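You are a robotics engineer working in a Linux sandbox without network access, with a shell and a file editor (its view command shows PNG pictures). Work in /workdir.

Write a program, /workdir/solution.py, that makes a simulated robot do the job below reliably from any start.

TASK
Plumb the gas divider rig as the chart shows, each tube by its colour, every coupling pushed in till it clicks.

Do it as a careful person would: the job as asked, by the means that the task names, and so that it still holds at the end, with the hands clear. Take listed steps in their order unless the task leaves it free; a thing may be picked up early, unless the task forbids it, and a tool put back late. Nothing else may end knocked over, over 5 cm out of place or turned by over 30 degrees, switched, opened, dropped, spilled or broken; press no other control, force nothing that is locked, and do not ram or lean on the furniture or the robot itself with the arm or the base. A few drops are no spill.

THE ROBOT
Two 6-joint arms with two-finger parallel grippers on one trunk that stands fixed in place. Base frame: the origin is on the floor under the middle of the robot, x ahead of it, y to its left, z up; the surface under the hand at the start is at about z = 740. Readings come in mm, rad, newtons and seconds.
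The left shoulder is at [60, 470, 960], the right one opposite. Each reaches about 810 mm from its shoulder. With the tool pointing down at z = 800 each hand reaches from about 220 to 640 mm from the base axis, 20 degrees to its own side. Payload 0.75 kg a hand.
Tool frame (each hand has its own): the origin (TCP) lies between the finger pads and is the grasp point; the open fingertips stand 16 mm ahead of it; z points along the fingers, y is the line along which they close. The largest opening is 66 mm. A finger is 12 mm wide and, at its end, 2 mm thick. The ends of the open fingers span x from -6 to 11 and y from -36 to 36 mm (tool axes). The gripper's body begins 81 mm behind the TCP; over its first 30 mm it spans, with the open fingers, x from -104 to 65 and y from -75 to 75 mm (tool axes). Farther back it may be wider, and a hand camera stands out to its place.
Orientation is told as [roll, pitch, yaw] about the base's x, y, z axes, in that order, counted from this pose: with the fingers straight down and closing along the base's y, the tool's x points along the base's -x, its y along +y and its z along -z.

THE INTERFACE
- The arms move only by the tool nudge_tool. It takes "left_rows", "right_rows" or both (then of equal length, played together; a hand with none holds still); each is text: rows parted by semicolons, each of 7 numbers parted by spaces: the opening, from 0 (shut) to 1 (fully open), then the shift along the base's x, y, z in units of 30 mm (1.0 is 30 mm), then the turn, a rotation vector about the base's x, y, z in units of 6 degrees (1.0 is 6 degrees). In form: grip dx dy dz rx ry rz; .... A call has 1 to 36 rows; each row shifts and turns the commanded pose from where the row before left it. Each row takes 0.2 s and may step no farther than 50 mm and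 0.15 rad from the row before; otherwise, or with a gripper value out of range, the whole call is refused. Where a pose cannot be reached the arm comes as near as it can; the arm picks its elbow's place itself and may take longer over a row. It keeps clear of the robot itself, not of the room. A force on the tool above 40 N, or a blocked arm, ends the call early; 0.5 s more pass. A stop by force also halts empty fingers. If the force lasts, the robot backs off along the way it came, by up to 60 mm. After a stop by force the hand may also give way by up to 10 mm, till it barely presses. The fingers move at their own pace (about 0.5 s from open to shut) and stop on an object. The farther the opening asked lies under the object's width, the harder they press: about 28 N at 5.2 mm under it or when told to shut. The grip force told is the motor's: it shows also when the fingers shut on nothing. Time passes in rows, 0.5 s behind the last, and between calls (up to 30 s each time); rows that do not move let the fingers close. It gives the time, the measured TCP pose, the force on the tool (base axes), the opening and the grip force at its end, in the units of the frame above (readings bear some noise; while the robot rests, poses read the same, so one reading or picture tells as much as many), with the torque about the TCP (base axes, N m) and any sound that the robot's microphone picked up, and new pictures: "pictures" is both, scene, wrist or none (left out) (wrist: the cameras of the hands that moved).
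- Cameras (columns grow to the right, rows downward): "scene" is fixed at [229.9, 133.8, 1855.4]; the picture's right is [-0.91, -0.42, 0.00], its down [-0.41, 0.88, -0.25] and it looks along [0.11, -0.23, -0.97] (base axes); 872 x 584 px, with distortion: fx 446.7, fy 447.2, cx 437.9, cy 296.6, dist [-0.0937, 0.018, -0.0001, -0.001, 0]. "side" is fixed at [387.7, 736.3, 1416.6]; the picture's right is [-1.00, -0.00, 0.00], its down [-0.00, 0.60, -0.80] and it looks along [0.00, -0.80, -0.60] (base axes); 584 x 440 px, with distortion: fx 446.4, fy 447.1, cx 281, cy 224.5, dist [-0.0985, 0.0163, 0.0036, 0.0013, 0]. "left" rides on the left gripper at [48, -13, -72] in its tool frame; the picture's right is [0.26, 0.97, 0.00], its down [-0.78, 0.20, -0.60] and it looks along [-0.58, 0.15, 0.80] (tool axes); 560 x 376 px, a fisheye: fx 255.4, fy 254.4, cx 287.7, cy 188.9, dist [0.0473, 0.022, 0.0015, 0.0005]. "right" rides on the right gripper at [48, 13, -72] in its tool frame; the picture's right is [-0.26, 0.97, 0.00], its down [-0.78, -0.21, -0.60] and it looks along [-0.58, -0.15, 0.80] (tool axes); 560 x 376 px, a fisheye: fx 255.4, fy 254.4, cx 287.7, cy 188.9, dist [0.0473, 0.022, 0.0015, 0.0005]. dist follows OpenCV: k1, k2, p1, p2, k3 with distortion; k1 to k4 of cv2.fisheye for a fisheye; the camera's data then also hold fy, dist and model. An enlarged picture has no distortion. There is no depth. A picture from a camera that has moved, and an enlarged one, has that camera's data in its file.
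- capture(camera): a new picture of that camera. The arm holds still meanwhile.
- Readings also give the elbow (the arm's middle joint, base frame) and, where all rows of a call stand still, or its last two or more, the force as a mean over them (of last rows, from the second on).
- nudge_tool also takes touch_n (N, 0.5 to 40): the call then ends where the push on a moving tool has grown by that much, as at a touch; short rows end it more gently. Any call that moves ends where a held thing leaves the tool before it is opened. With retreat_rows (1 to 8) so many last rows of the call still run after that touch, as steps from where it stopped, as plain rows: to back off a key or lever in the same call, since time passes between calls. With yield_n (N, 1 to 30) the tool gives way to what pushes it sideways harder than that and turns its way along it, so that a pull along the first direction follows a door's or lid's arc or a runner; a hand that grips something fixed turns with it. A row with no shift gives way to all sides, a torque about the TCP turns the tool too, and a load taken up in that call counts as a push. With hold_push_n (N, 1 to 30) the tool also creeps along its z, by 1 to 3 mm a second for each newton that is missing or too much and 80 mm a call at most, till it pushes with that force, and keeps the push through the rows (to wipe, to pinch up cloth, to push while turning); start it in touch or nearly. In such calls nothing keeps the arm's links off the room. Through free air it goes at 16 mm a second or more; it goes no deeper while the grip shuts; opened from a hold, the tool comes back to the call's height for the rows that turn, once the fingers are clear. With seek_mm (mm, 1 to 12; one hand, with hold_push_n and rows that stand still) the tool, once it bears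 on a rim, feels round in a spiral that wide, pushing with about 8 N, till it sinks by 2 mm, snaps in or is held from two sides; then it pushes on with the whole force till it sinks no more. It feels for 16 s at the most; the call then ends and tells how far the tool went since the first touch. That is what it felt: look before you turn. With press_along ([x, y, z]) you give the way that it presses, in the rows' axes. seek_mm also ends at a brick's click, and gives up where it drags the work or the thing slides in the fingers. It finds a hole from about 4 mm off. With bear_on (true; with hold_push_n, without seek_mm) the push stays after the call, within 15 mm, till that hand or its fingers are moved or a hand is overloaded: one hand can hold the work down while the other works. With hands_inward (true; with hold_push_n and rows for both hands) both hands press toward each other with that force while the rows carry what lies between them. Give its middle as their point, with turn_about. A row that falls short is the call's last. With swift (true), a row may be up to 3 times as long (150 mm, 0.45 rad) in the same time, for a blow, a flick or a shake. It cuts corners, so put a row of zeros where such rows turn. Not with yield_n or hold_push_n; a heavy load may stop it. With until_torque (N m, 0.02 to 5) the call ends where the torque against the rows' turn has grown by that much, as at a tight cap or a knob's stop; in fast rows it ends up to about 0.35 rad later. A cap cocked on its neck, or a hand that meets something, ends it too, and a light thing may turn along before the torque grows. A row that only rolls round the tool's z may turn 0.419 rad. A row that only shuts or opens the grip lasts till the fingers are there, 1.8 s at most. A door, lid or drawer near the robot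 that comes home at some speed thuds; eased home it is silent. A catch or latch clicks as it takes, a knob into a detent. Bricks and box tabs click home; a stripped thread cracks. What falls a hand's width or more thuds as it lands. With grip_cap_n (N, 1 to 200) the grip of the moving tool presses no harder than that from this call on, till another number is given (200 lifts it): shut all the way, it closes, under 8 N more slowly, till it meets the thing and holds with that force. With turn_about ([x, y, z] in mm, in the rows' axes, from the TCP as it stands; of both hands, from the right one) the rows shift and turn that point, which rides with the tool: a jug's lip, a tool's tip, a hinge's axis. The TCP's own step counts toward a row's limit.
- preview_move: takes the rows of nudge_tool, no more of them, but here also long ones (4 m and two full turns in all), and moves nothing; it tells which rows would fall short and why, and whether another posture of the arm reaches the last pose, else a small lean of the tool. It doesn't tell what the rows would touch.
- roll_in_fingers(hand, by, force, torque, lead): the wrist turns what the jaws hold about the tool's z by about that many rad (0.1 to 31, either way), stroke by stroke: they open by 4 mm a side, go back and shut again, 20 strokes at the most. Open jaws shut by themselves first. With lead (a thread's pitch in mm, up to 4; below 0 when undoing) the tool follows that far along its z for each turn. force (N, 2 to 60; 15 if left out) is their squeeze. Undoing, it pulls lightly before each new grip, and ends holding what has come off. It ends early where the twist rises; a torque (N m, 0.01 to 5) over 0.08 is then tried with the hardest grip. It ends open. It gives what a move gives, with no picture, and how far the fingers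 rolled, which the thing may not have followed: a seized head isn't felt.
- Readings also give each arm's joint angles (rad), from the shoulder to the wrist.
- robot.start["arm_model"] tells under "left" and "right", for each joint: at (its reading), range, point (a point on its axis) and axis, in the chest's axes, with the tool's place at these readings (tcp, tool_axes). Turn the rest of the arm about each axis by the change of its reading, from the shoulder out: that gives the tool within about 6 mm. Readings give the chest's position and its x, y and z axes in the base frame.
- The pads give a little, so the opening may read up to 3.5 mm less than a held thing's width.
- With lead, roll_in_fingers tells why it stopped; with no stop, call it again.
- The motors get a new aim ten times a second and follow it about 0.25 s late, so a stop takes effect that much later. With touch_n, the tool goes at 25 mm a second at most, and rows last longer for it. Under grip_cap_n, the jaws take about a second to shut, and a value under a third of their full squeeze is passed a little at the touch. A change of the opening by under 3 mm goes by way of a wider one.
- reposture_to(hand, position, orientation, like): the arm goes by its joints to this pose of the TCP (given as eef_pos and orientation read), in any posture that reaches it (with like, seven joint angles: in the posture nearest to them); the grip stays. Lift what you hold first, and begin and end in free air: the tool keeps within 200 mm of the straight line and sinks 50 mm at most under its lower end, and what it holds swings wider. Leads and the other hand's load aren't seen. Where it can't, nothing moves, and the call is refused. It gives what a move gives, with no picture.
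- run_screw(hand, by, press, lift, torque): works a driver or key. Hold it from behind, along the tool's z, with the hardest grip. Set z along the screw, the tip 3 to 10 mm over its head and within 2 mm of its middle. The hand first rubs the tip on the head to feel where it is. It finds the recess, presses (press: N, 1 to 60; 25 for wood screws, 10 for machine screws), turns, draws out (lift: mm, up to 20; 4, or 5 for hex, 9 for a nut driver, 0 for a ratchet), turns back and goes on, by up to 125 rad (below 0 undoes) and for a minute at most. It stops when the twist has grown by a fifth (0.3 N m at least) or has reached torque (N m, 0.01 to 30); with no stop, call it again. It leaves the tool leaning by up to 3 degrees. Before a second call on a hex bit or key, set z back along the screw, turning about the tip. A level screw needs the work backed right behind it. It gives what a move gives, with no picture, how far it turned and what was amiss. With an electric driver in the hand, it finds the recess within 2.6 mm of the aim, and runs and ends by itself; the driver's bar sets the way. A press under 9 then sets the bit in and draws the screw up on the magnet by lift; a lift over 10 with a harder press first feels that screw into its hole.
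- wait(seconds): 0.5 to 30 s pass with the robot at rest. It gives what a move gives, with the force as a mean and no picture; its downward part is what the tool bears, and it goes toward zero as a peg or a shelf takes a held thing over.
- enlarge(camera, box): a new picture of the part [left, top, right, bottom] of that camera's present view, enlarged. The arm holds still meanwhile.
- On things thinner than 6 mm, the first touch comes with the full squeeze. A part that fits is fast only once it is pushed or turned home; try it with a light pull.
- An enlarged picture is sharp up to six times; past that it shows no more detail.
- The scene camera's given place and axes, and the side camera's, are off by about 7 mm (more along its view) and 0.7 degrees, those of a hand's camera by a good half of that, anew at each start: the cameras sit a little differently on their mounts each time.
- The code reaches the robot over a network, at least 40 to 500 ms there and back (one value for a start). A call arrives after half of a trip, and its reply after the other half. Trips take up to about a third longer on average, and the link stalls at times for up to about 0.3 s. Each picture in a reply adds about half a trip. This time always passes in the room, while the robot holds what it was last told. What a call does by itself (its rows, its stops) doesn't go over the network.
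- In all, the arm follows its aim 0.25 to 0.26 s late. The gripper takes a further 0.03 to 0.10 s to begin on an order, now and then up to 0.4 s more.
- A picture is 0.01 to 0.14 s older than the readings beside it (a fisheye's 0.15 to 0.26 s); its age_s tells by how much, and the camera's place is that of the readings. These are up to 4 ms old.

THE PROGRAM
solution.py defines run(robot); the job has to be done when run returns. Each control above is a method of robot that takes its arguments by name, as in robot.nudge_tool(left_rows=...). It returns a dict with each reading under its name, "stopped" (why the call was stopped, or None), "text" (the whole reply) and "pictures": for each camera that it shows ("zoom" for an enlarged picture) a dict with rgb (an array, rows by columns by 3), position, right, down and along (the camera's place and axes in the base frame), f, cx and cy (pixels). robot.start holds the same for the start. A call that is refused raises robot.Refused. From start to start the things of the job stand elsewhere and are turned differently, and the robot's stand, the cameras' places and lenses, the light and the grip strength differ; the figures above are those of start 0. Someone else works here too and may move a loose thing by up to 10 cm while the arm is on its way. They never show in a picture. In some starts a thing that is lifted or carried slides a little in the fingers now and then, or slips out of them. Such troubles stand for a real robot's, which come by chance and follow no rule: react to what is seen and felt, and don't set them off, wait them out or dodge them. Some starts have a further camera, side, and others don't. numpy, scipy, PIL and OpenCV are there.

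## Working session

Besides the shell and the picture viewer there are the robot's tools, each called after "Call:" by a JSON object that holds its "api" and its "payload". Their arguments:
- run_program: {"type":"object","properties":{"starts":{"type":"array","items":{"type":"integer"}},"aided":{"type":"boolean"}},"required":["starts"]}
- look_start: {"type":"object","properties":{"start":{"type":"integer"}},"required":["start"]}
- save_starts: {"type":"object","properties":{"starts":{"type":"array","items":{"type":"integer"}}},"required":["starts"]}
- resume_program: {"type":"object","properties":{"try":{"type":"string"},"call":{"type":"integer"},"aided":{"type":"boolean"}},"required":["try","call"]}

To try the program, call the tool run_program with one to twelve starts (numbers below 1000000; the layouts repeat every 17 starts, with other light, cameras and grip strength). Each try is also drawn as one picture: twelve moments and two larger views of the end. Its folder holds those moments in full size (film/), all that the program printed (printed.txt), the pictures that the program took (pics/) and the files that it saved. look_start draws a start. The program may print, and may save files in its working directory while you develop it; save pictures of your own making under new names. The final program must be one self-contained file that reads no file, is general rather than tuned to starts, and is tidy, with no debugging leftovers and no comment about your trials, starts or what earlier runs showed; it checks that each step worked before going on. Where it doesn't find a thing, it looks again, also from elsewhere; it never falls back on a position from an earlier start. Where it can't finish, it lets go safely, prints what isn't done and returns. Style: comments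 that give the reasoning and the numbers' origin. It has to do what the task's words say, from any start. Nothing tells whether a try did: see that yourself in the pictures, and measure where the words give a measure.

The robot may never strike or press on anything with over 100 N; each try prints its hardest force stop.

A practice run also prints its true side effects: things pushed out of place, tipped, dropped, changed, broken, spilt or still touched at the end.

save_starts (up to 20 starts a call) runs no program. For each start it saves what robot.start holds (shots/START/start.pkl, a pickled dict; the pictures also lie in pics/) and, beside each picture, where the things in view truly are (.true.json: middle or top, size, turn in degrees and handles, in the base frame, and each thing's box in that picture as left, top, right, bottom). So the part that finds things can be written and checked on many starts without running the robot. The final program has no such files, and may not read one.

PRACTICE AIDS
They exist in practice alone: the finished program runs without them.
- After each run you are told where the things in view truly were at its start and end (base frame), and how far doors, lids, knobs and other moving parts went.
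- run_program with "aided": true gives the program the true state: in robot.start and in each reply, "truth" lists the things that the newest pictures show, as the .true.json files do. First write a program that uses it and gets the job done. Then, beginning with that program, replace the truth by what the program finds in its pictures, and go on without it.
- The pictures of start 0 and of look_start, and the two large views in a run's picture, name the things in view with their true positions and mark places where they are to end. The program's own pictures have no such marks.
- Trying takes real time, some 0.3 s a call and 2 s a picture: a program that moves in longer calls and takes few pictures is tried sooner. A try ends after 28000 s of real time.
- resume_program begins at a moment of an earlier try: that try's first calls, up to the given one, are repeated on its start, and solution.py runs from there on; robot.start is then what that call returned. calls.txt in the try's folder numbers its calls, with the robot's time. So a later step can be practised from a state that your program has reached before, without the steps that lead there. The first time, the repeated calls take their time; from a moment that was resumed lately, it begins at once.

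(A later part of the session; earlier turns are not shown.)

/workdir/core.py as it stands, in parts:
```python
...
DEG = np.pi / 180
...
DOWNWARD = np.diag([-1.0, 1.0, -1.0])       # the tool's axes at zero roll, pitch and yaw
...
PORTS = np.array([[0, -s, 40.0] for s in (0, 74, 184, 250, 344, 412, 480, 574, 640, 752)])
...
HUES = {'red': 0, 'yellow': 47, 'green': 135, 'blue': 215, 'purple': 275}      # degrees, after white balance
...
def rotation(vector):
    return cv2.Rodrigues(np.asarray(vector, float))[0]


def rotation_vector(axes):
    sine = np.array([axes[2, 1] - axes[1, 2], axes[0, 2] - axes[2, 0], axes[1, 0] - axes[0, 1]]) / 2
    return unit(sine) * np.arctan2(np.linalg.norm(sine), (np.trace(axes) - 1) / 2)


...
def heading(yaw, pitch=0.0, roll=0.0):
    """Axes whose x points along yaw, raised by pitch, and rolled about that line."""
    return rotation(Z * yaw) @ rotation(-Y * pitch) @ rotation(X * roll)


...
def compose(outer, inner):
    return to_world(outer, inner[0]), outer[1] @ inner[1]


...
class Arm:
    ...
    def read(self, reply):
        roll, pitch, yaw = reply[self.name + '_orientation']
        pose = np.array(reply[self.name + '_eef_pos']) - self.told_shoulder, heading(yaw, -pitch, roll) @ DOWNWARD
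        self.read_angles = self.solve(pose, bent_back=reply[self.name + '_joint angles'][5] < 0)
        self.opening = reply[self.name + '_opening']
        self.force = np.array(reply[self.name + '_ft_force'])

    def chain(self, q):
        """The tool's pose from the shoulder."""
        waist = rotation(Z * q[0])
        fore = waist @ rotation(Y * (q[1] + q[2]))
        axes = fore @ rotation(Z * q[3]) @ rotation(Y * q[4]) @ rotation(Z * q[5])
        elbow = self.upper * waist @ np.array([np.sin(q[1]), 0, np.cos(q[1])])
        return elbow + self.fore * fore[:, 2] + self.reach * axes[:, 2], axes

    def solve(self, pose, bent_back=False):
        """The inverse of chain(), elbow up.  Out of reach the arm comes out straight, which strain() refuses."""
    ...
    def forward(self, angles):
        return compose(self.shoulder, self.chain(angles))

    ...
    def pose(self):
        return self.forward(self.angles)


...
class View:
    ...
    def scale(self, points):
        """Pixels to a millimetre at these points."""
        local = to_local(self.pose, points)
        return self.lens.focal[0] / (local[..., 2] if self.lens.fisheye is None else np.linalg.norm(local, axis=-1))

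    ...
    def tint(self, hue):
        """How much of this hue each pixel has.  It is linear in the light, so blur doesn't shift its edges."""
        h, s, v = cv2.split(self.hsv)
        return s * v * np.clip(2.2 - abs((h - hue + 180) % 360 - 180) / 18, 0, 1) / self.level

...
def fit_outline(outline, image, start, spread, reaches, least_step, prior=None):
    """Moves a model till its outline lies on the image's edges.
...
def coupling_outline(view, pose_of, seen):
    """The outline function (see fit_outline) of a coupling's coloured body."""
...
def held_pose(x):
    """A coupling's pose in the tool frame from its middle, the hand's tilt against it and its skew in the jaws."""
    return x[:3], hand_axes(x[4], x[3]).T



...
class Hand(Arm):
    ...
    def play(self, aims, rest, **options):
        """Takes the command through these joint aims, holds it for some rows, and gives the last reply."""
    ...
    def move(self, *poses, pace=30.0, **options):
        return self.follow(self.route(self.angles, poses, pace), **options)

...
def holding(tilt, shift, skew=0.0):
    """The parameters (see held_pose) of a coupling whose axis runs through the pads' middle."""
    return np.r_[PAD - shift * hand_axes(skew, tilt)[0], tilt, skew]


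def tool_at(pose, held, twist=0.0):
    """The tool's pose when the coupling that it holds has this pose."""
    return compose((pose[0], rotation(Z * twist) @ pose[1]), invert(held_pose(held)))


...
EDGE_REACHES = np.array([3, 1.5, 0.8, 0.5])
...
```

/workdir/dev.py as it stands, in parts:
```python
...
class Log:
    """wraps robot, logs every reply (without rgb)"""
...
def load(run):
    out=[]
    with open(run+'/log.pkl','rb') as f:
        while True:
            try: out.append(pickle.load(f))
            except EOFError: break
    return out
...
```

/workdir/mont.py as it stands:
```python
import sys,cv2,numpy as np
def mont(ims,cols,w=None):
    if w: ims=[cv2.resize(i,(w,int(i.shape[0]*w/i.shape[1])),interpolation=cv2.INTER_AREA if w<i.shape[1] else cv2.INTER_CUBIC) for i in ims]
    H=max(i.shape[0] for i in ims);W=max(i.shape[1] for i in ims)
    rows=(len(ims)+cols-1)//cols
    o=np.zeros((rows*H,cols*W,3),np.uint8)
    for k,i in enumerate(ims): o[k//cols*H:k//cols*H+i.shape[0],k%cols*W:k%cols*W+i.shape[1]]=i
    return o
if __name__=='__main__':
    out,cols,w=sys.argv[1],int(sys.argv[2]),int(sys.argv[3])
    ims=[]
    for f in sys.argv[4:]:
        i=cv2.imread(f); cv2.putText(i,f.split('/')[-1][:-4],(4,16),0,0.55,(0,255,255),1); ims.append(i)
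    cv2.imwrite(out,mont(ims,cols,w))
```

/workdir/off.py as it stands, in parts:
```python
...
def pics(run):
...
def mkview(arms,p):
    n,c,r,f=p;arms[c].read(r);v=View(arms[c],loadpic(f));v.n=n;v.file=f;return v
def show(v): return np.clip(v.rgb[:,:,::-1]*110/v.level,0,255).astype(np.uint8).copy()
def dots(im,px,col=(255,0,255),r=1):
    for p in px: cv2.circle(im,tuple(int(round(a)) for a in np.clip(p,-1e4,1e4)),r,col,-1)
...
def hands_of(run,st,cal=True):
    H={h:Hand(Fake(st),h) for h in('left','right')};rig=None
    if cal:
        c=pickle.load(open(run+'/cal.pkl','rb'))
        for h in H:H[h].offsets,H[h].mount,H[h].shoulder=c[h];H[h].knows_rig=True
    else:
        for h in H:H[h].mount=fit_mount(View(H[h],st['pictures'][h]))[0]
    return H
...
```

```bash
cd /workdir; grep -v "spot\|option" runs/010_start0/dbg.txt | sed 's/band \[[^]]*\]//; s/  */ /g; s/np.float64//g' | awk '/^STEP/{n++} n==1' | cut -c1-220 | head -70
```

```text
STEP 24 red [-178. -34. 28.] 15 -> 0 left [25. 0.] 0 0.03 -2 [15. 15.] -1.0
 25 right [-206.2 -801. 241.2] err [4.4 1.7 3.2] [-0.3 -0.1 0.7] q [ 1 1 105 -2 73 0] dq [ 9 10 -21 -5 9 -1] F [ 1.5 -0.8 -9. ] 0.0 75.0
 26 left [-194.4 -37.4 96. ] err [-1.3 1. -0.8] [ 1. -0.1 0.4] q [-37 22 114 24 37 -71] dq [-10 4 -1 23 14 -31] F [-9.2 7.6 3.3] 30.0 78.7
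 lying [-176.2 -31.4 11.4] [12.7 -2.6] moved [ 1.4 2.7 -16.6] 332 0.94
 28 left [-179.3 -31.3 43.8] err [-0.3 0.8 0.8] [-0.2 0.2 0. ] q [-37 31 118 47 24 -92] dq [ 5 -5 2 -15 -3 18] F [ 1.4 -3.3 5.7] 30.0 81.7
 29 left [-178.4 -30.3 28.9] err [ 0.6 1.8 -1.1] [ 0.1 -0. -0. ] q [-37 33 118 53 22 -98] dq [ 4 3 1 10 -2 -5] F [-8.2 6.9 7.2] 30.0 83.0
 30 left [-179.7 -32.2 20.9] err [-0.6 -0.1 -0. ] [ 0.2 0. -0. ] q [ -37 35 118 55 22 -101] dq [-3 0 0 -1 3 0] F [-8.3 7.2 6.7] 30.0 84.5
 closed 12.9
 32 left [-179.9 -33.1 75.6] err [-0.8 0.2 -2. ] [ 0.1 0.4 -0. ] q [-37 25 117 39 29 -84] dq [ 1 5 -1 -8 -1 8] F [ -1.8 2. -10. ] 12.9 87.5
 33 left [-77.1 1.7 76.6] err [-0.6 1.7 -0.9] [-0.6 0.4 0.1] q [-22 33 104 25 22 -44] dq [ 9 -1 3 -34 -5 34] F [-12.5 4.6 3.8] 12.9 89.5
 34 left [-56.1 -1.2 50.4] err [-0.7 -1.2 -1.1] [ 0.1 -0.3 -0. ] q [-21 39 100 29 20 -47] dq [ -4 2 4 23 -6 -26] F [-13.2 4.8 5.9] 12.9 91.2
 held [(array([ 0.5, 0.3, 14.7]), array([19.6, -0.3]), 0.72), (array([ 0.5, 0.3, 14.7]), array([19.6, -0.3]), 0.72)] [ 1.7 0. 12.1] 12 432
 port [-1.4 0.3 0.5] 103
 36 left [-46. -0.2 54.9] err [ 0.8 -0.2 0.4] [ 0.2 0.1 -0.1] q [-20 41 93 15 29 -32] dq [-1 2 -7 1 8 2] F [-15.2 4.8 2.6] 12.9 94.0
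 held [(array([ 0.5, 0.2, 14.7]), array([19.4, -0.2]), 0.69), (array([ 0.5, 0.2, 14.7]), array([19.4, -0.2]), 0.69)] [ 1.4 0.3 13.8] 14 449
 port [-1.2 0.4 0.6] 97
 38 left [-39.9 0.7 54.9] err [-0.3 0.6 0.2] [-0.3 -0.1 0.3] q [-19 41 92 14 29 -31] dq [ 2 -3 5 -5 -5 0] F [-16.7 5.1 2.7] 12.9 95.7
 tip [-6.3 0.6 0.3]
 39 left [-26. 0.3 54.1] err [-1.4 0.1 -0.5] [0.2 0.4 0.1] q [-19 44 88 13 31 -29] dq [-2 0 0 2 7 -4] F [-19.6 6.1 4.8] 12.6 97.8
 push 9 [ 7.5 0.3 -0.7] False
 40 left [-22.4 -0.3 50. ] err [-7.8 -0.6 -4.3] [0.3 1.8 0.3] q [-19 45 86 12 34 -28] dq [ -5 2 6 -11 23 0] F [-31.4 7.4 10.6] 12.9 99.5
 push 19.0 [10.8 -0.4 -5.3] False
 41 left [-21.1 -0. 47.9] err [-10.5 -0.1 -3.8] [0.5 2.1 0.1] q [-19 46 85 12 34 -27] dq [-7 -4 14 -9 27 1] F [-0.1 -1.1 3.3] 12.9 stopped in row 4 (left hand): the force on the tool passed its limit at 40 N (the reading
While pushing, the left arm stopped: stopped in row 4 (left hand): the force on the tool passed its limit at 40 N (the readings are from after the stop); the commanded pose is now the measured one
 43 left [-60.1 -0.3 47.9] err [-2.5 -0.5 -3.7] [ 0.3 0.7 -0.1] q [-20 40 96 16 27 -33] dq [-3 7 0 -1 5 1] F [15.5 -5.4 -7.2] 12.9 104.0
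 held [(array([ 1.2, 0.3, 12.8]), array([14.6, -0.2]), 0.7), (array([ 1.2, 0.3, 12.8]), array([14.6, -0.2]), 0.7)] [ 1.7 0.2 12.6] 11 460
 port [-1.2 0.3 0.5] 118
 45 left [-42.2 0.4 56.8] err [2. 0.4 3.7] [-0.4 -0.9 0.2] q [-19 42 89 9 35 -26] dq [ 3 -10 5 0 -12 -2] F [-16.6 5.7 1.9] 12.9 106.2
 held [(array([ 1.3, 0.2, 12.6]), array([14.9, -0.2]), 0.76), (array([ 1.3, 0.2, 12.6]), array([14.9, -0.2]), 0.76)] [ 1.2 0.3 11.6] 9 458
 port [-1.2 0.3 0.8] 78
 47 left [-37.2 0.5 52.8] err [ 0. 0.4 -0.5] [-0.1 -0. 0.2] q [-19 44 87 9 36 -25] dq [ 1 0 2 -1 -3 -1] F [-17. 5.3 2.9] 12.9 108.1
 tip [-6. 0.5 -0.5]
 48 left [-24.8 0.4 52.9] err [-2.6 0.3 -0.4] [0. 0.5 0.2] q [-18 45 83 8 38 -24] dq [-1 -2 4 -2 6 -2] F [-20.7 5.9 4.7] 12.9 110.2
 push 9 [ 6.3 0.4 -0.6] False
 49 left [-19.8 -0. 50.7] err [-7.6 -0.3 -2.3] [0.3 1.6 0.3] q [-18 47 81 8 40 -24] dq [-5 -3 9 -5 22 -5] F [-32.7 9.1 9.9] 12.9 111.8
 push 19.0 [11. -0.1 -3.1] False
 50 left [-18.8 -0. 48.3] err [-10.6 -0.3 -3.2] [0.5 2. 0.2] q [-18 47 80 8 41 -23] dq [-7 -5 16 -4 25 -5] F [ 6.6 -2.6 2. ] 12.9 stopped in row 4 (left hand): the force on the tool passed its limit at 40 N (the readings
While pushing, the left arm stopped: stopped in row 4 (left hand): the force on the tool passed its limit at 40 N (the readings are from after the stop); the commanded pose is now the measured one
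 52 left [-56.2 0.8 49. ] err [-1. 0.5 -2.4] [ 0.1 0.1 -0. ] q [-19 42 92 10 33 -27] dq [ 0 3 4 4 -5 -3] F [17.3 -5.4 -7.3] 12.9 116.3
 held [(array([ 2. , 0.2, 11.5]), array([11.1, -0.1]), 0.75), (array([ 2. , 0.2, 11.5]), array([11.1, -0.1]), 0.74)] [ 1.3 0.2 12.6] 9 498
 port [-1.1 0.4 0.6] 114
 54 left [-43.3 -0.2 53.3] err [-0.9 -0.4 1.1] [-0.3 -0. 0.1] q [-18 44 85 6 40 -23] dq [ 1 -5 5 -7 -2 3] F [-16.5 4.6 2. ] 12.9 118.5
 held [(array([ 2. , 0.2, 11.5]), array([11.1, -0. ]), 0.77), (array([ 2. , 0.2, 11.5]), array([11.1, -0.1]), 0.78)] [ 2. 0.2 11.5] 5 489
 port [-1.3 0.5 0.6] 100
 56 left [-34.9 0.8 52.9] err [0.7 0.6 0.6] [ 0.4 0. -0.2] q [-18 45 83 6 42 -23] dq [ 0 1 -5 7 6 -1] F [-18. 6.1 2.4] 12.9 120.3
 tip [-5.3 0.6 0.6]
 57 left [-21.7 0.3 51.9] err [-1.1 0.1 -0.4] [0. 0.3 0. ] q [-18 47 79 6 44 -22] dq [ 0 0 1 -2 3 1] F [-22. 6.1 4.7] 12.9 122.4
 push 9 [ 7.9 0.1 -0.5] False
 58 left [-17.9 -0.2 48.7] err [-7.3 -0.5 -3.4] [0.2 1.8 0.4] q [-17 49 77 5 46 -21] dq [-4 3 4 -7 25 -6] F [-36.3 8.1 10.9] 12.9 124.1
 push 19.0 [11.3 -0.2 -4.3] False
 59 left [-17.1 -0.1 47.6] err [-10.5 -0.3 -2.4] [ 0.5 2.1 -0.1] q [-17 49 76 5 47 -21] dq [-6 -5 14 -6 28 1] F [-3.3 1.5 4.2] 12.6 stopped in row 4 (left hand): the force on the tool passed its limit at 40 N (the readin
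While pushing, the left arm stopped: stopped in row 4 (left hand): the force on the tool passed its limit at 40 N (the readings are from after the stop); the commanded pose is now the measured one
 61 left [-54.9 1.3 47.4] err [-1.3 1.2 -2.5] [0. 0.2 0.6] q [-19 43 88 7 39 -24] dq [ 1 3 5 2 -4 -11] F [19.4 -4.3 -7. ] 12.9 128.9
Setback: the red coupling doesn't click in supply SPAN
 62 left [-72.5 1.4 47.8] err [0.5 0.1 0.4] [ 0.1 -0.1 0. ] q [-20 41 93 7 37 -26] dq [-1 0 -1 5 0 -4] F [17.4 -5.1 -6.6] 12.9 130.4
 63 left [-74.7 0.3 30.1] err [-1.7 -1. -1.2] [-0.1 0.4 -0.4] q [-20 43 93 7 34 -26] dq [-1 2 1 -9 2 13] F [ 3.9 -1.7 6. ] 12.9 131.7
 64 left [-69.4 1.6 21.1] err [3.6 0.3 1.8] [-0. -0.6 0.3] q [-19 45 93 8 32 -27] dq [ 2 0 -6 8 -3 -10] F [-13.9 5.2 5.3] 12.9 132.9
 65 left [-72.9 2.6 18.9] err [ 0.1 1.3 -0.4] [ 0.1 -0.1 0.2] q [-19 45 93 8 32 -27] dq [ 1 0 2 7 -3 -8] F [ 8.2 -1.3 4.9] 12.9 134.0
 68 left [-72.2 1.6 87.4] err [ 6.3 -1.2 2.9] [-0.2 -0.6 0. ] q [-20 36 92 7 42 -26] dq [ 2 5 -20 0 3 2] F [ -2.9 1. -10. ] 23.8 138.1
 69 left [-79.7 59.7 161.5] err [ 0.3 -0.3 1.5] [-0.7 0.1 0.2] q [-10 26 90 -1 56 5] dq [ 5 -2 -3 -15 4 9] F [-0.5 -1.2 -9. ] 23.8 140.4
 70 left [-157.8 -67.1 159.3] err [-2.8 2.9 -0.7] [ 0.6 0. -0.2] q [-32 22 97 4 54 -20] dq [-2 -7 12 11 1 -4] F [16.5 -8.7 -2.7] 23.8 142.6
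 71 left [ -78.5 -201.3 155.9] err [ 1.5 -1.3 -4.1] [ 0.6 0.1 -0.1] q [-40 49 55 5 70 -27] dq [ -3 17 -17 8 7 -3] F [-18.4 16.6 -2.2] 23.8 145.4
```

```bash
cd /workdir && cat > sh.sh <<'E'
#!/bin/sh
# compact view of a debug log
sed 's/band \[[^]]*\]//; s/np.float64//g; s/array//g; s/  */ /g; s/\[ /[/g; s/stopped in row \([0-9]*\) ([a-z]* hand): the force on the tool passed its limit at/FSTOP/; s/(the readings are.*measured one//' "$@"
E
chmod +x sh.sh; ./sh.sh runs/010_start0/dbg.txt | grep -E "^STEP|Setback|lying|closed|push|home|While" | cut -c1-170 | awk '/^ push/{printf "%s;",$0;next}{print}' | head -70; python3 - <<'E'
from off import *
lg=load('runs/010_start0')
for n,name,kw,r in lg:
    if n in(37,39,40,41,44,49,50): print(n,r['text'][:900] if n==41 else '',r.get('left_moment'),[ (t['centre'],t['yaw'],t['tilt']) for t in r.get('truth',[]) if t['name']=='red coupling'])
E
```

```text
STEP 24 red [-178. -34. 28.] 15 -> 0 left [25. 0.] 0 0.03 -2 [15. 15.] -1.0
 lying [-176.2 -31.4 11.4] [12.7 -2.6] moved [1.4 2.7 -16.6] 332 0.94
 closed 12.9
 push 9 [7.5 0.3 -0.7] False; push 19.0 [10.8 -0.4 -5.3] False;While pushing, the left arm stopped: FSTOP 40 N 
 push 9 [6.3 0.4 -0.6] False; push 19.0 [11. -0.1 -3.1] False;While pushing, the left arm stopped: FSTOP 40 N 
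 push 9 [7.9 0.1 -0.5] False; push 19.0 [11.3 -0.2 -4.3] False;While pushing, the left arm stopped: FSTOP 40 N 
Setback: the red coupling doesn't click in supply SPAN
STEP 71 blue [-120. -412. 7.] -15 -> 5 right [30. 0.] 0 0.06 -2 [15. 15.] -1.0
 lying [-119.6 -411.2 6.9] [-14.6 0.3] moved [0.2 0.4 -0.1] 457 0.99
 closed 12.9
 push 9 [-3.1 5. -5.9] False; push 9 [-3.5 6.8 -6. ] False; push 9 [-2.8 5.3 -5.8] False;Setback: the blue coupling doesn't click in divider AIR
STEP 113 blue [-67. -413. 7.] -3 -> 5 right [30. 0.] 0 0.06 -2 [15. 15.] -1.0
 lying [-66.9 -412. 7.2] [-3. 0.2] moved [0.3 0.5 0.2] 464 0.98
 closed 12.9
 push 9 [6.1 -0.1 -0.9] False; push 19.0 [11.3 1.4 -3.1] False;While pushing, the right arm stopped: FSTOP 40 N 
 push 9 [5. 0.3 -0.9] False; push 19.0 [10.6 1. -2.6] False;While pushing, the right arm stopped: FSTOP 40 N 
 push 9 [6. -0.2 -1.2] False; push 19.0 [10.6 1.2 -3.4] False;While pushing, the right arm stopped: FSTOP 40 N 
Setback: the blue coupling doesn't click in divider AIR
STEP 161 red [-73. 3. 7.] -2 -> 0 left [20. 0.] 10 0.18 -2 [15. 15.] -1.0
 lying [-73.7 2.5 8.5] [-1.6 -0.8] moved [-1.1 -0.1 1.5] 539 0.92
 closed 12.9
 push 9 [8.1 0.2 -0.8] False; push 19.0 [11.6 -0.3 -2.9] False;While pushing, the left arm stopped: FSTOP 40 N 
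 push 9 [5.5 -0.1 -0.9] False; push 19.0 [11.1 -0.2 -3.3] False;While pushing, the left arm stopped: FSTOP 40 N 
 push 9 [7.5 0.1 -0.5] False; push 19.0 [11.1 -0.1 -2.8] False;While pushing, the left arm stopped: FSTOP 40 N 
Setback: the red coupling doesn't click in supply SPAN
STEP 206 green [-76. -733. 7.] -23 -> 6 right [35. 0.] 0 0.07 -2 [15. 15.] -1.0
 lying [-74.6 -732.1 6.7] [-24.2 0.2] moved [1.1 1.1 -0.3] 479 0.98
 closed 12.9
 push 9 [-3.2 2.2 -6.8] False; push 9 [6.8 -0.3 -0.7] False; push 19.0 [11.8 0.3 -3.1] False;While pushing, the right arm stopped: FSTOP 40 N 
 push 9 [7.6 -0.3 -0.1] False; push 19.0 [11.6 0.5 -2.9] False;While pushing, the right arm stopped: FSTOP 40 N 
Setback: the green coupling doesn't click in divider MIX
STEP 262 green [-107. -804. 7.] -55 -> 7 right [30. 0.] 0 0.0 -2 [15. 15.] -1.0
 lying [-106. -803.4 6.8] [-54.8 0.6] moved [1.1 0.5 -0.2] 509 0.98
 closed 12.9
 push 9 [2.6 1.2 -4.4] False;Setback: the green coupling has slid too far in the fingers
37  None [([526.0, 331.0, 781.0], -91.0, 90), ([410.0, 223.0, 747.0], -78.0, 90)]
39  [-0.13, -0.38, -0.06] [([546.0, 332.0, 780.0], -90.0, 90), ([411.0, 223.0, 747.0], -82.0, 90)]
40  [0.12, 0.11, 0.06] [([548.0, 332.0, 778.0], -89.0, 96), ([411.0, 223.0, 747.0], -83.0, 90)]
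41 time: 101.1
left_eef_pos: [542.0, 331.6, 787.7]
left_orientation: [0.018, -0.3, 0.0]
left_ft_force: [-0.1, -1.1, 3.3]
left_moment: [-0.06, -0.18, -0.05]
left_opening: 12.9
left_grasp_force: 28.0
left_joint angles: [0.323, 0.6, 0.0, 1.679, -0.199, 0.592, 0.476]
left_elbow: [267.0, 400.1, 1173.9]
right_eef_pos: [358.6, -470.3, 986.9]
right_orientation: [-0.042, -0.033, 0.032]
right_ft_force: [5.3, 0.5, 3.3]
right_moment: [0.09, 0.33, -0.06]
right_opening: 0.0
right_grasp_force: 21.3
right_joint angles: [0.028, -0.187, 0.0, 2.026, -0.044, 1.271, 0.009]
right_elbow: [62.8, -469.9, 1266.0]
left joints allow a turn about the tool's z of: [3.491, -2.443]
chest position: [-0.2, 0.0, 959.9]
chest axes: [[1.0, 0.0, 0.0003], [0.0, 1.0, 0.0001], [-0.0003, -0.0001, 1.0]]
stops so far: 1, the hardest at 40 N
stopped in row 4 (left hand): the force on the tool passed its limit at 40 N (the readings are [-0.06, -0.18, -0.05] [([548.0, 332.0, 777.0], -89.0, 100), ([411.0, 222.0, 747.0], -84.0, 90)]
44  None [([510.0, 331.0, 775.0], -90.0, 94), ([412.0, 221.0, 747.0], -94.0, 90)]
49  [-0.2, -0.24, 0.04] [([549.0, 332.0, 779.0], -90.0, 93), ([412.0, 221.0, 747.0], -96.0, 90)]
50  [0.01, -0.09, -0.03] [([549.0, 332.0, 777.0], -89.0, 97), ([412.0, 221.0, 747.0], -96.0, 90)]
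```

View /workdir/runs/010_start0/film.png

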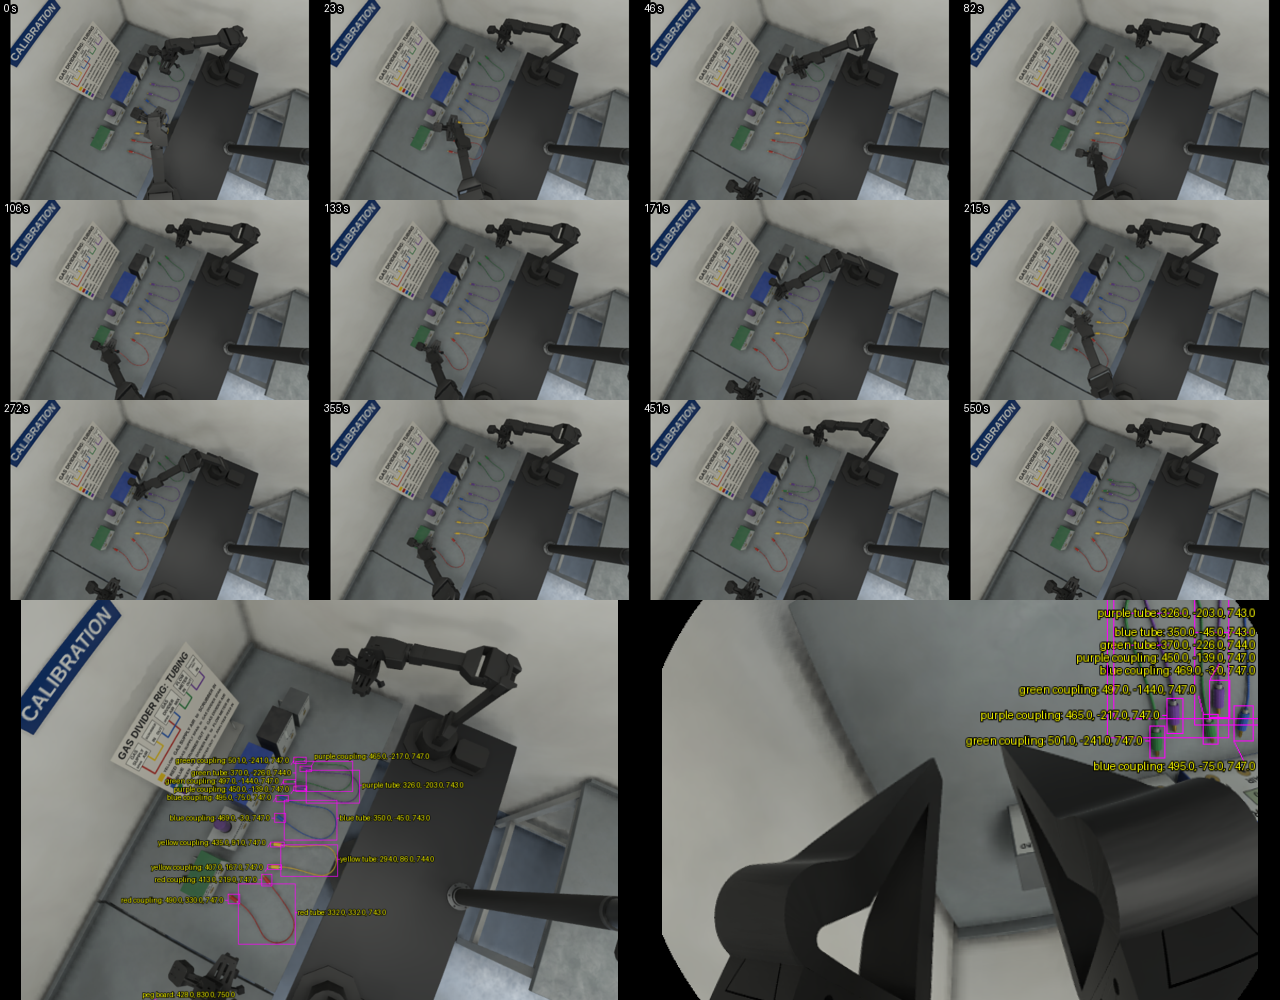

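```bash
cd /workdir && ./sh.sh runs/010_start0/dbg.txt | grep -v "spot\|option" | awk '/^STEP/{n++} n==2' | cut -c1-200 | sed -n 9,30p;  python3 - <<'E'
from off import *
run='runs/010_start0'
st,lg,P=pics(run);H=hands_of(run,st)
for n,name,kw,r in lg:
    if 80<=n<=94: print(n,name,r.get('right_moment'),[ (np.array(t['centre'])-[560.5,331.7,740],t['yaw'],t['tilt']) for t in r.get('truth',[]) if t['name']=='blue coupling' and t['centre'][2]>755])
cv2.imwrite('v/a.png',mont([show(mkview(H,p)) for p in P if p[0] in (35,37,82,84,89,91)],3,420))
E
```

```text
 79 right [-128.1 -415.9 66.5] err [-2.6 -6.2 -10.7] [-1.8 1. -0. ] q [57 54 68 -38 54 91] dq [-1 17 5 1 12 -9] F [-1.5 -0.6 -7.8] 12.9 165.1
 80 right [-79.1 -415.6 76.1] err [-1.6 -0.7 -0.8] [0. 0.8 -0.9] q [48 49 78 -30 25 75] dq [1 1 -4 19 14 -1] F [10.9 13.7 -7.3] 12.9 167.0
 81 right [-57.5 -415.4 46.9] err [-1.1 -0.5 -4. ] [-0.1 0.1 0.2] q [46 54 74 -31 22 73] dq [0 5 5 -6 -9 5] F [-9.7 -10. 5.9] 12.9 168.7
 held [(([3.4, 0.4, 10.4]), ([25.3, -1.8]), 0.57), (([3.3, 0.4, 10.4]), ([25.2, -1.8]), 0.55)] [1.8 0. 12. ] 22 333
 port [-1.2 0.3 0.4] 90
 83 right [-43.3 -414.9 50.5] err [0.4 0. -0.2] [0.2 -0.1 -0.1] q [44 56 67 -17 29 60] dq [-1 0 1 -1 -3 3] F [-13.1 -11.1 4.4] 12.9 171.3
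 held [(([3.6, 0.4, 10. ]), ([25.6, -1.7]), 0.55), (([3.6, 0.4, 10.1]), ([25.5, -1.7]), 0.55)] [2.5 0.4 10.4] 18 319
 port [-1.1 0.3 0.2] 79
 85 right [-37.3 -414.6 50.1] err [-1.1 0.2 -0.3] [0.2 0.3 -0. ] q [43 57 65 -16 29 58] dq [0 -1 2 9 0 -5] F [-13.1 -12.4 3. ] 12.9 173.2
 tip [-7.1 0.3 -0.4]
 86 right [-33.1 -410. 45.2] err [-11.9 4.9 -5.2] [-0.4 1.3 0.4] q [43 59 62 -14 32 56] dq [17 -1 13 11 10 4] F [-29.5 -18.6 7.4] 12.9 175.3
 push 9 [-3.1 5. -5.9] False
 88 right [-55.2 -417. 49.3] err [-1. -2.2 -1.1] [-0.5 0.4 0.1] q [44 55 70 -19 28 62] dq [-2 0 1 6 10 -9] F [13.6 12.9 -6.7] 12.9 178.1
 held [(([3.6, 0.4, 10.1]), ([25.1, -1.1]), 0.53), (([3.4, 0.4, 10.2]), ([24.9, -1.1]), 0.51)] [1.5 0.4 12.1] 20 327
 port [-0.8 0.4 0. ] 74
 90 right [-41.3 -413.1 53.1] err [1.5 1.6 2.9] [0.7 -0.6 -0.7] q [43 56 67 -17 28 59] dq [2 -3 1 -14 -10 27] F [-12.6 -11.7 4. ] 12.9 180.1
 held [(([3.7, 0.4, 10. ]), ([25.5, -1. ]), 0.52), (([3.5, 0.3, 10.3]), ([25.3, -1. ]), 0.51)] [1.8 0.4 12.8] 23 348
 port [-0.8 0.3 0.4] 74
 92 right [-35.2 -414.5 50.7] err [0.6 0.3 0.1] [0.1 0.2 0.4] q [43 57 65 -15 29 56] dq [-3 2 -5 17 3 -23] F [-13.8 -12. 3.6] 12.9 181.9
 tip [-5.4 0.6 -0. ]
 93 right [-33. -408.3 45.2] err [-12.2 6.5 -5.3] [-0.3 1.2 0.5] q [43 59 62 -14 31 55] dq [20 1 11 11 8 4] F [-25.2 -14.9 7.2] 12.9 183.8
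 push 9 [-3.5 6.8 -6. ] False
80 nudge_tool [-0.25, 0.01, -0.06] [(array([ -65.5, -412.7,   65. ]), -91.0, 89)]
81 nudge_tool [-0.23, 0.2, -0.21] [(array([ -44.5, -412.7,   36. ]), -90.0, 90)]
82 enlarge None [(array([ -44.5, -412.7,   36. ]), -90.0, 90)]
83 nudge_tool [0.19, -0.2, 0.1] [(array([ -30.5, -411.7,   39. ]), -92.0, 85)]
84 enlarge None [(array([ -30.5, -411.7,   39. ]), -92.0, 85)]
85 nudge_tool [0.19, -0.21, 0.1] [(array([ -24.5, -411.7,   38. ]), -92.0, 85)]
86 nudge_tool [0.13, -0.19, 0.0] [(array([ -21.5, -406.7,   33. ]), -92.0, 84)]
87 nudge_tool [-0.15, 0.22, -0.06] [(array([ -21.5, -407.7,   32. ]), -92.0, 84)]
88 nudge_tool [-0.21, 0.25, -0.12] [(array([ -42.5, -414.7,   38. ]), -92.0, 85)]
89 enlarge None [(array([ -42.5, -414.7,   38. ]), -92.0, 85)]
90 nudge_tool [0.18, -0.22, 0.08] [(array([ -28.5, -409.7,   41. ]), -92.0, 85)]
91 enlarge None [(array([ -28.5, -409.7,   41. ]), -92.0, 85)]
92 nudge_tool [0.2, -0.22, 0.08] [(array([ -22.5, -411.7,   39. ]), -91.0, 85)]
93 nudge_tool [0.03, 0.06, -0.07] [(array([ -21.5, -404.7,   33. ]), -91.0, 84)]
94 nudge_tool [-0.19, 0.33, -0.14] [(array([ -21.5, -404.7,   32. ]), -91.0, 84)]
```

View /workdir/v/a.png

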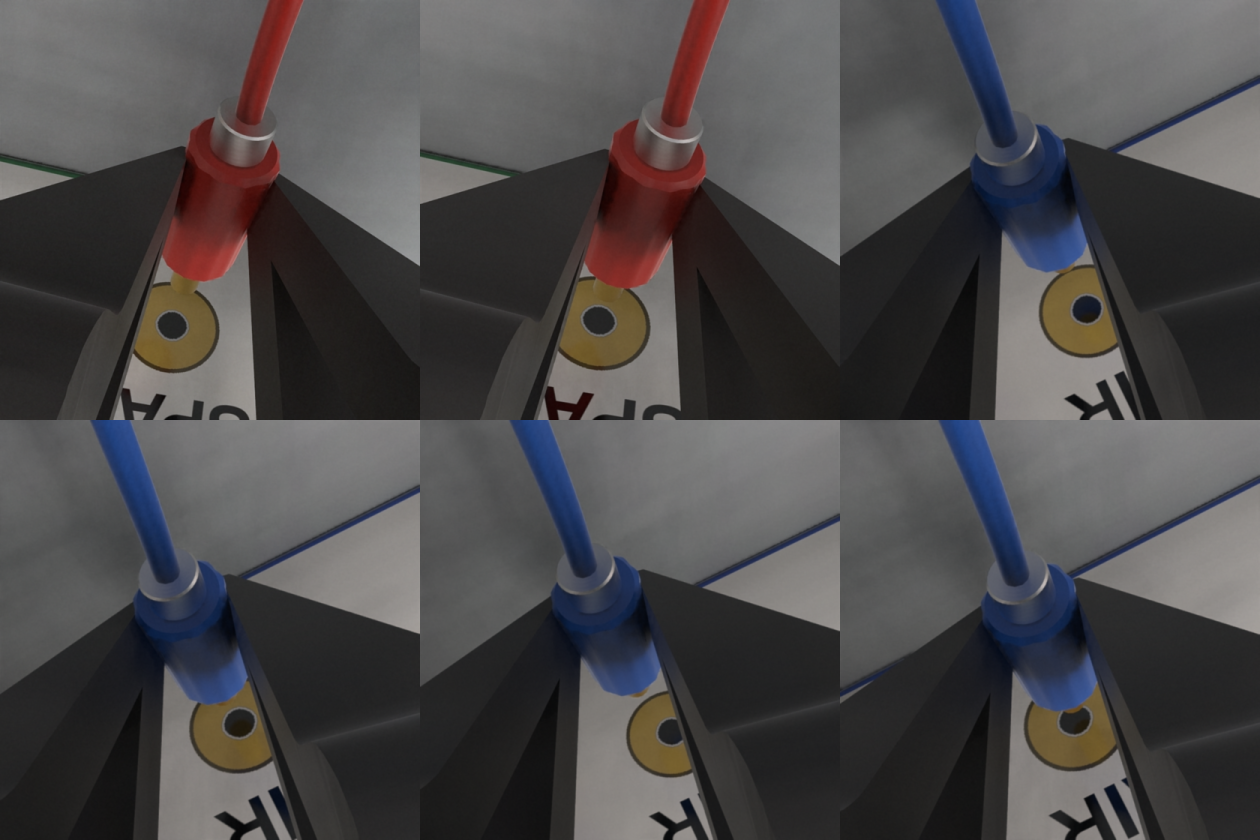

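```bash
cd /workdir && cat > t11.py <<'E'
from off import *
run='runs/010_start0'
st,lg,P=pics(run);H=hands_of(run,st)
ims=[]
for p in P:
    if p[0] in (84,37):
        v=mkview(H,p);col='blue' if p[0]>60 else 'red'
        pose_of=lambda x:compose(v.tool,held_pose(x))
        ol=coupling_outline(v,pose_of,np.ones_like(v.seen))
        x0=holding(30*DEG,-2) if col=='blue' else np.array([.5,0,14.7,20*DEG,0])
        x,f=fit_outline(ol,v.tint(HUES[col]),x0,np.array([4,.4,3,8*DEG,1.5*DEG]),v.scale(pose_of(x0)[0])*EDGE_REACHES,.04)
        im=show(v);px=ol(x)[0](x);dots(im,px,(0,255,0),2);dots(im,ol(x0)[0](x0),(0,255,255),1)
        print(x[:3],x[3:]/DEG,im.shape,v.scale(pose_of(x0)[0]))
        t=cv2.cvtColor(np.clip(v.tint(HUES[col])*200,0,255).astype(np.uint8),cv2.COLOR_GRAY2BGR)
        c=px.mean(0).astype(int);s=np.s_[max(0,c[1]-190):c[1]+230,max(0,c[0]-170):c[0]+170]
        ims+=[im[s],t[s]]
cv2.imwrite('v/a.png',mont(ims,2,520))
E
python3 t11.py
```

```text
[ 0.47  0.24 14.66] [19.41 -0.22] (560, 560, 3) 7.947460118272004
[ 3.57  0.43 10.11] [25.56 -1.7 ] (560, 560, 3) 7.805822271487201
```

View /workdir/v/a.png

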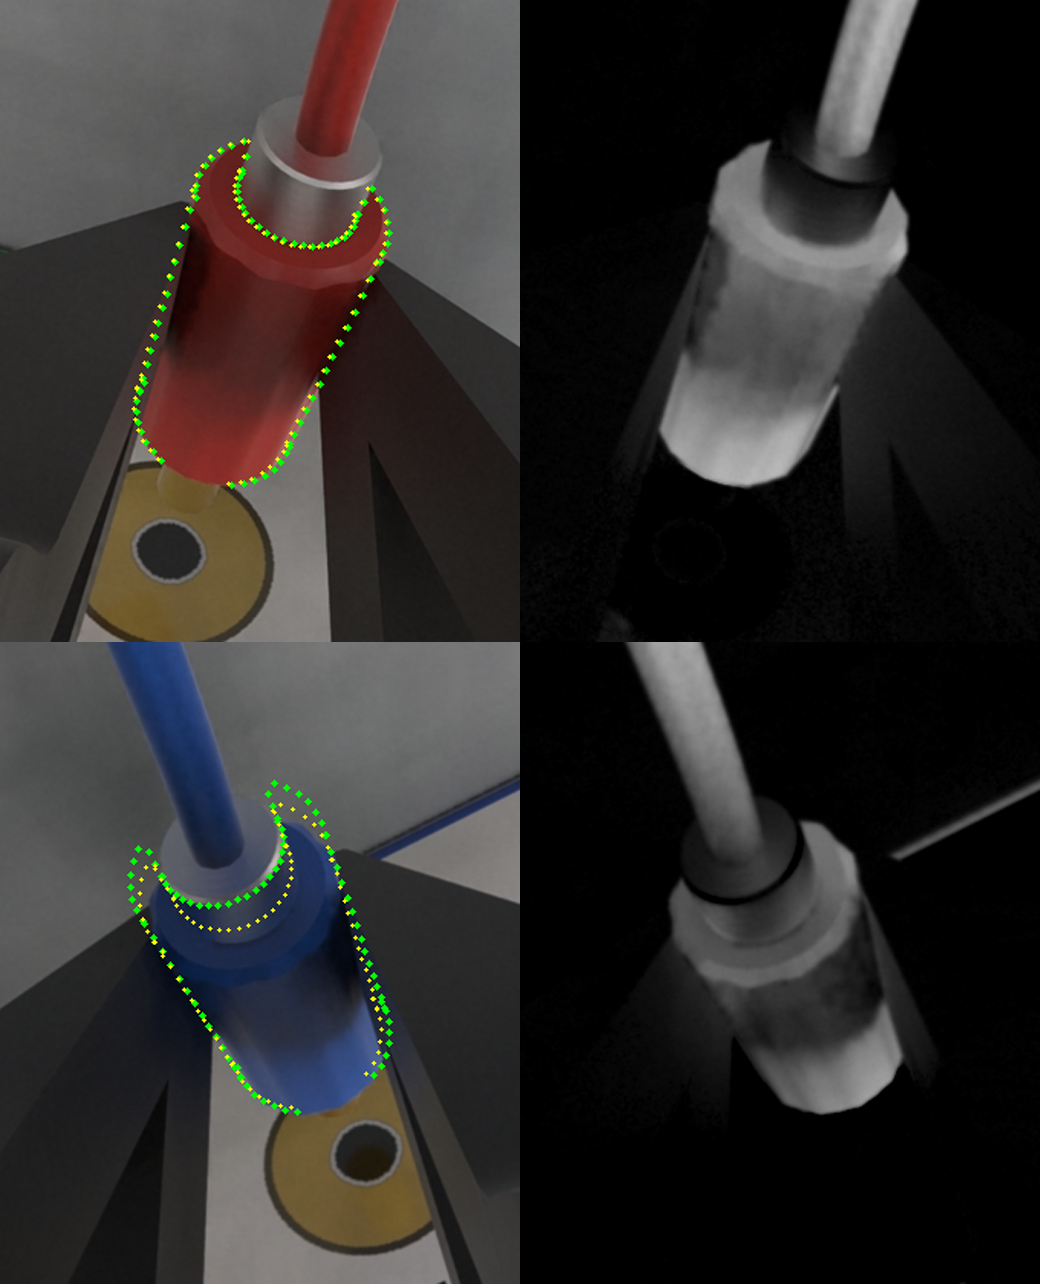

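```bash
cd /workdir && cat > t12.py <<'E'
from off import *
import re
run='runs/010_start0'
st,lg,P=pics(run);H=hands_of(run,st)
# rebuild the commanded pose from the rows
cmd={};D={'left':[],'right':[]}
def rp(r,h):
    a,b,c=r[h+'_orientation'];return np.array(r[h+'_eef_pos']),heading(c,-b,a)@DOWNWARD
def jac(h,q):
    p,R=h.chain(q);J=[]
    for i in range(6):
        p2,R2=h.chain(q+1e-5*np.eye(6)[i]);J.append(np.r_[(p2-p)/1e3,rotation_vector(R2@R.T)]/1e-5)
    return np.array(J).T
for h in H:cmd[h]=rp(lg[0][3],h)
for n,name,kw,r in lg[1:]:
    if name!='nudge_tool':continue
    h='left' if 'left_rows' in kw else 'right';p,R=cmd[h]
    for row in kw[h+'_rows'].split(';'):
        v=np.array(row.split(),float);p=p+30*v[1:4];R=rotation(v[4:]*6*DEG)@R
    cmd[h]=(p,R)
    if r['stopped']:cmd[h]=rp(r,h);continue
    a=H[h];a.read(r);qc=a.solve((p-a.told_shoulder,R));J=jac(a,a.read_angles)
    tau=-J.T@np.r_[r[h+'_ft_force'],r[h+'_moment']]
    D[h].append((n,(qc-a.read_angles)*1e3,tau))
    if 33<n<60 or 84<n<88 or 125<n<132:print(n,h[0],((qc-a.read_angles)*1e3).round(1),tau.round(2),r[h+'_ft_force'])
for h in D:
    d=np.array([x[1] for x in D[h]]);t=np.array([x[2] for x in D[h]]);n=np.array([x[0] for x in D[h]]);k=np.diff(n)==1
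    dd,dt=np.diff(d,axis=0)[k],np.diff(t,axis=0)[k]
    K=(dd*dt).sum(0)/(dd*dd).sum(0);print(h,K*1e3,np.median(abs(dt-dd*K),0))
E
python3 t12.py
```

```text
34 l [ -6.2  26.7 -37.7  24.7  16.1 -30.3] [-0.48  0.01 -4.46  0.31 -2.4   0.06] [-13.2, 4.8, 5.9]
36 l [ -5.   25.  -31.4  22.   11.4 -30.5] [ 0.04 -1.02 -5.23  0.21 -2.42 -0.07] [-15.2, 4.8, 2.6]
38 l [ -7.3  27.7 -36.2  26.5  16.8 -30. ] [ 0.02 -1.2  -5.74  0.27 -2.69 -0.02] [-16.7, 5.1, 2.7]
39 l [ -5.5  27.8 -37.   23.3   9.3 -23.6] [-0.14 -0.62 -6.18  0.25 -3.17 -0.01] [-19.6, 6.1, 4.8]
40 l [ -1.6  26.3 -43.7  35.1  -6.7 -27.1] [ 0.74 -0.31 -9.54  0.59 -5.61  0.02] [-31.4, 7.4, 10.6]
42 l [ 0.   0.2  0.   0.1 -0.2 -0.1] [ 0.67  1.13  0.56  0.11  0.18 -0.01] [-0.8, -1.1, 2.2]
43 l [ -0.6 -22.1   8.1   2.9  -7.5  -2.2] [ 0.14 -0.88  4.38 -0.15  2.3   0.04] [15.5, -5.4, -7.2]
45 l [  4.1  17.5 -13.2  -2.4   8.4   2.9] [-0.25 -1.56 -5.93  0.12 -2.9  -0.04] [-16.6, 5.7, 1.9]
47 l [  2.7  17.1 -15.   -1.   11.7   4.1] [-0.04 -1.2  -5.76  0.16 -2.92 -0.04] [-17.0, 5.3, 2.9]
48 l [  3.4  19.7 -19.6   1.2   5.4   6.4] [ 0.03 -1.03 -6.67  0.24 -3.72  0.02] [-20.7, 5.9, 4.7]
49 l [  7.6  20.  -24.5   3.7  -9.9   8.7] [ 0.09 -0.48 -9.78  0.52 -5.88  0.09] [-32.7, 9.1, 9.9]
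51 l [ 0.1  0.5 -0.5 -0.   0.   0.1] [0.62 1.85 2.97 0.03 1.2  0.01] [6.7, -3.3, 1.8]
52 l [ -2.2 -22.6   6.2  -1.5  -0.4   0.4] [-0.01 -0.71  4.92 -0.17  2.76  0.  ] [17.3, -5.4, -7.3]
54 l [  2.   22.1 -20.3   2.7  12.8   0.7] [ 0.15 -1.53 -5.72  0.25 -2.91  0.05] [-16.5, 4.6, 2.0]
56 l [  2.5  21.1 -15.7  -2.5   6.6   2.1] [-0.37 -1.64 -6.25  0.18 -3.28  0.03] [-18.0, 6.1, 2.4]
57 l [  2.5  21.4 -16.9  -2.7   3.2   1.1] [ 0.11 -1.02 -6.81  0.19 -3.86  0.01] [-22.0, 6.1, 4.7]
58 l [  6.1  18.4 -19.5   2.9 -18.5   7.5] [  1.04  -0.53 -10.47   0.61  -6.65   0.07] [-36.3, 8.1, 10.9]
85 r [  1.7   7.6 -33.9 -11.9  20.2  12. ] [ 0.47 -0.93 -4.7  -0.13 -2.56  0.05] [-13.1, -12.4, 3.0]
86 r [-15.8   9.6 -48.1 -22.7   9.5   7.7] [-3.07 -1.18 -8.49 -0.93 -4.87 -0.01] [-29.5, -18.6, 7.4]
87 r [  3.1 -13.  -29.  -11.4  22.8  17.7] [-0.12  0.81  2.91  0.07  1.54 -0.04] [8.2, 7.4, -1.4]
127 r [  2.3   6.3 -35.9   7.4  28.    2.2] [ 1.09  0.08 -3.46 -0.08 -1.86  0.07] [-9.8, -11.2, 3.9]
128 r [ -0.5  11.  -43.9   0.3  26.   -2.8] [ 0.37 -0.77 -6.   -0.4  -3.13 -0.01] [-18.0, -16.0, 4.9]
129 r [ -6.8  10.8 -41.2 -19.9   6.6   8.3] [-1.32  1.22 -7.48 -0.71 -4.41 -0.04] [-29.1, -21.4, 11.5]
131 r [-0.  -0.3  2.1 -3.2 -4.3  2.6] [-0.46  1.58  1.38  0.08  0.63  0.06] [1.1, 1.6, 1.9]
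left [ 59.84  30.14 409.87   4.64   3.06   1.7 ] [0.48 1.88 1.33 0.18 2.31 0.04]
right [112.02  49.45 326.29   8.6  -76.96   0.73] [0.65 1.23 1.98 0.19 1.81 0.05]
```

```bash
cd /workdir && cat > tail_dev.py <<'E'


import sys; sys.path.insert(0,'/workdir')
from dev import Log
import time,pickle
def setup(robot,run):
    sys.stdout=open('dbg.txt','w',buffering=1);np.set_printoptions(suppress=True,linewidth=250)
    import off
    st=off.pics('/workdir/runs/'+run)[0];H=off.hands_of('/workdir/runs/'+run,st)
    for h in H.values(): h.robot=robot;h.read(robot.start);h.grip=0. if h.opening<15 else h.opening/66
    return H
def run(robot):
    robot=Log(robot);H=setup(robot,'010_start0');h=H['left']
    import core
    held=np.array([.5,.2,14.7,19.4*DEG,0]);port=PORTS[0]+[-1.2,.4,.6]
    h.lead=h.band*[1,1,-1,-1,1,1]
    at=lambda d:tool_at((port+X*(d-28),np.eye(3)),held)
    def tr(r):print('      truth',[((np.array(t['centre'])-[560.5-21,331.7,780]).round(1),t['yaw'],t['tilt']) for t in r['truth'] if t['name']=='red coupling' and t['centre'][2]>760],r['left_ft_force'],r['stopped'],r.get('heard'))
    tr(h.move(at(8),pace=4,touching=True))
    K=np.array([200,500,450,70,140,50.])
    q=h.angles;J=np.array([(h.forward(q+1e-5*e)[0]+h.forward(q+1e-5*e)[1]@held[:3]-h.pose[0]-h.pose[1]@held[:3])/1e-5 for e in np.eye(6)])
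    per=J[:,0]/1e3/K;print('per N',per*1e3,per@J)
    for i in range(12):
        before=h.read_angles;aim=h.read_angles+h.lead+2.5*per
        r=h.play([aim],1);h.lead=aim-h.read_angles
        print(i,(h.pose[0]-at(0)[0]).round(1),((h.read_angles-before)*1e3).round(1),(h.lead*1e3).round(1));tr(r)
        if r['stopped'] or h.clicked:break
E
cat core.py tail_dev.py > solution.py; sed -n 36,42p runs/010_start0/calls.txt | cut -c1-120
```

```text
36 94.0 s nudge_tool
37 94.2 s enlarge
38 95.7 s nudge_tool
39 97.8 s nudge_tool
40 99.5 s nudge_tool
41 101.1 s nudge_tool
42 102.2 s nudge_tool
```

Call:
{"api": "resume_program", "payload": {"try": "010_start0", "call": 38, "aided": true}}

```text
start 0: the program ran to its end; ended at 108 s after 10 calls; force stops 0; side effects: red tube a is still touched; picture: runs/011_start0/film.png
truly, at the start (base frame, mm): yellow tube middle [294.0, 86.0, 744.0]; yellow coupling middle [407.0, 167.0, 747.0], turned -69.0 degrees; yellow coupling middle [435.0, 91.0, 747.0], turned -74.0 degrees; red tube middle [271.0, 234.0, 743.0]; red coupling middle [393.0, 302.0, 747.0], turned -78.0 degrees; red coupling middle [410.0, 223.0, 747.0], turned -78.0 degrees; blue tube middle [328.0, -10.0, 743.0]; blue coupling middle [467.0, -3.0, 747.0], turned -102.0 degrees; blue coupling middle [448.0, -81.0, 747.0], turned -104.0 degrees; green tube middle [353.0, -384.0, 743.0]; green coupling middle [492.0, -402.0, 747.0], turned -114.0 degrees; green coupling middle [459.0, -476.0, 747.0], turned -114.0 degrees; purple tube middle [326.0, -203.0, 743.0]; purple coupling middle [450.0, -139.0, 747.0], turned -79.0 degrees; purple coupling middle [465.0, -217.0, 747.0], turned -79.0 degrees
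truly, at the end (base frame, mm): yellow tube middle [294.0, 86.0, 744.0]; yellow coupling middle [407.0, 167.0, 747.0], turned -69.0 degrees; yellow coupling middle [435.0, 91.0, 747.0], turned -74.0 degrees; red tube middle [362.0, 306.0, 751.0]; red coupling middle [552.0, 332.0, 780.0], turned -90.0 degrees; red coupling middle [411.0, 222.0, 747.0], turned -85.0 degrees; blue tube middle [328.0, -10.0, 743.0]; blue coupling middle [467.0, -3.0, 747.0], turned -102.0 degrees; blue coupling middle [448.0, -81.0, 747.0], turned -104.0 degrees; green tube middle [353.0, -384.0, 743.0]; green coupling middle [492.0, -402.0, 747.0], turned -114.0 degrees; green coupling middle [459.0, -476.0, 747.0], turned -114.0 degrees; purple tube middle [326.0, -203.0, 743.0]; purple coupling middle [450.0, -139.0, 747.0], turned -79.0 degrees; purple coupling middle [465.0, -217.0, 747.0], turned -79.0 degrees
```

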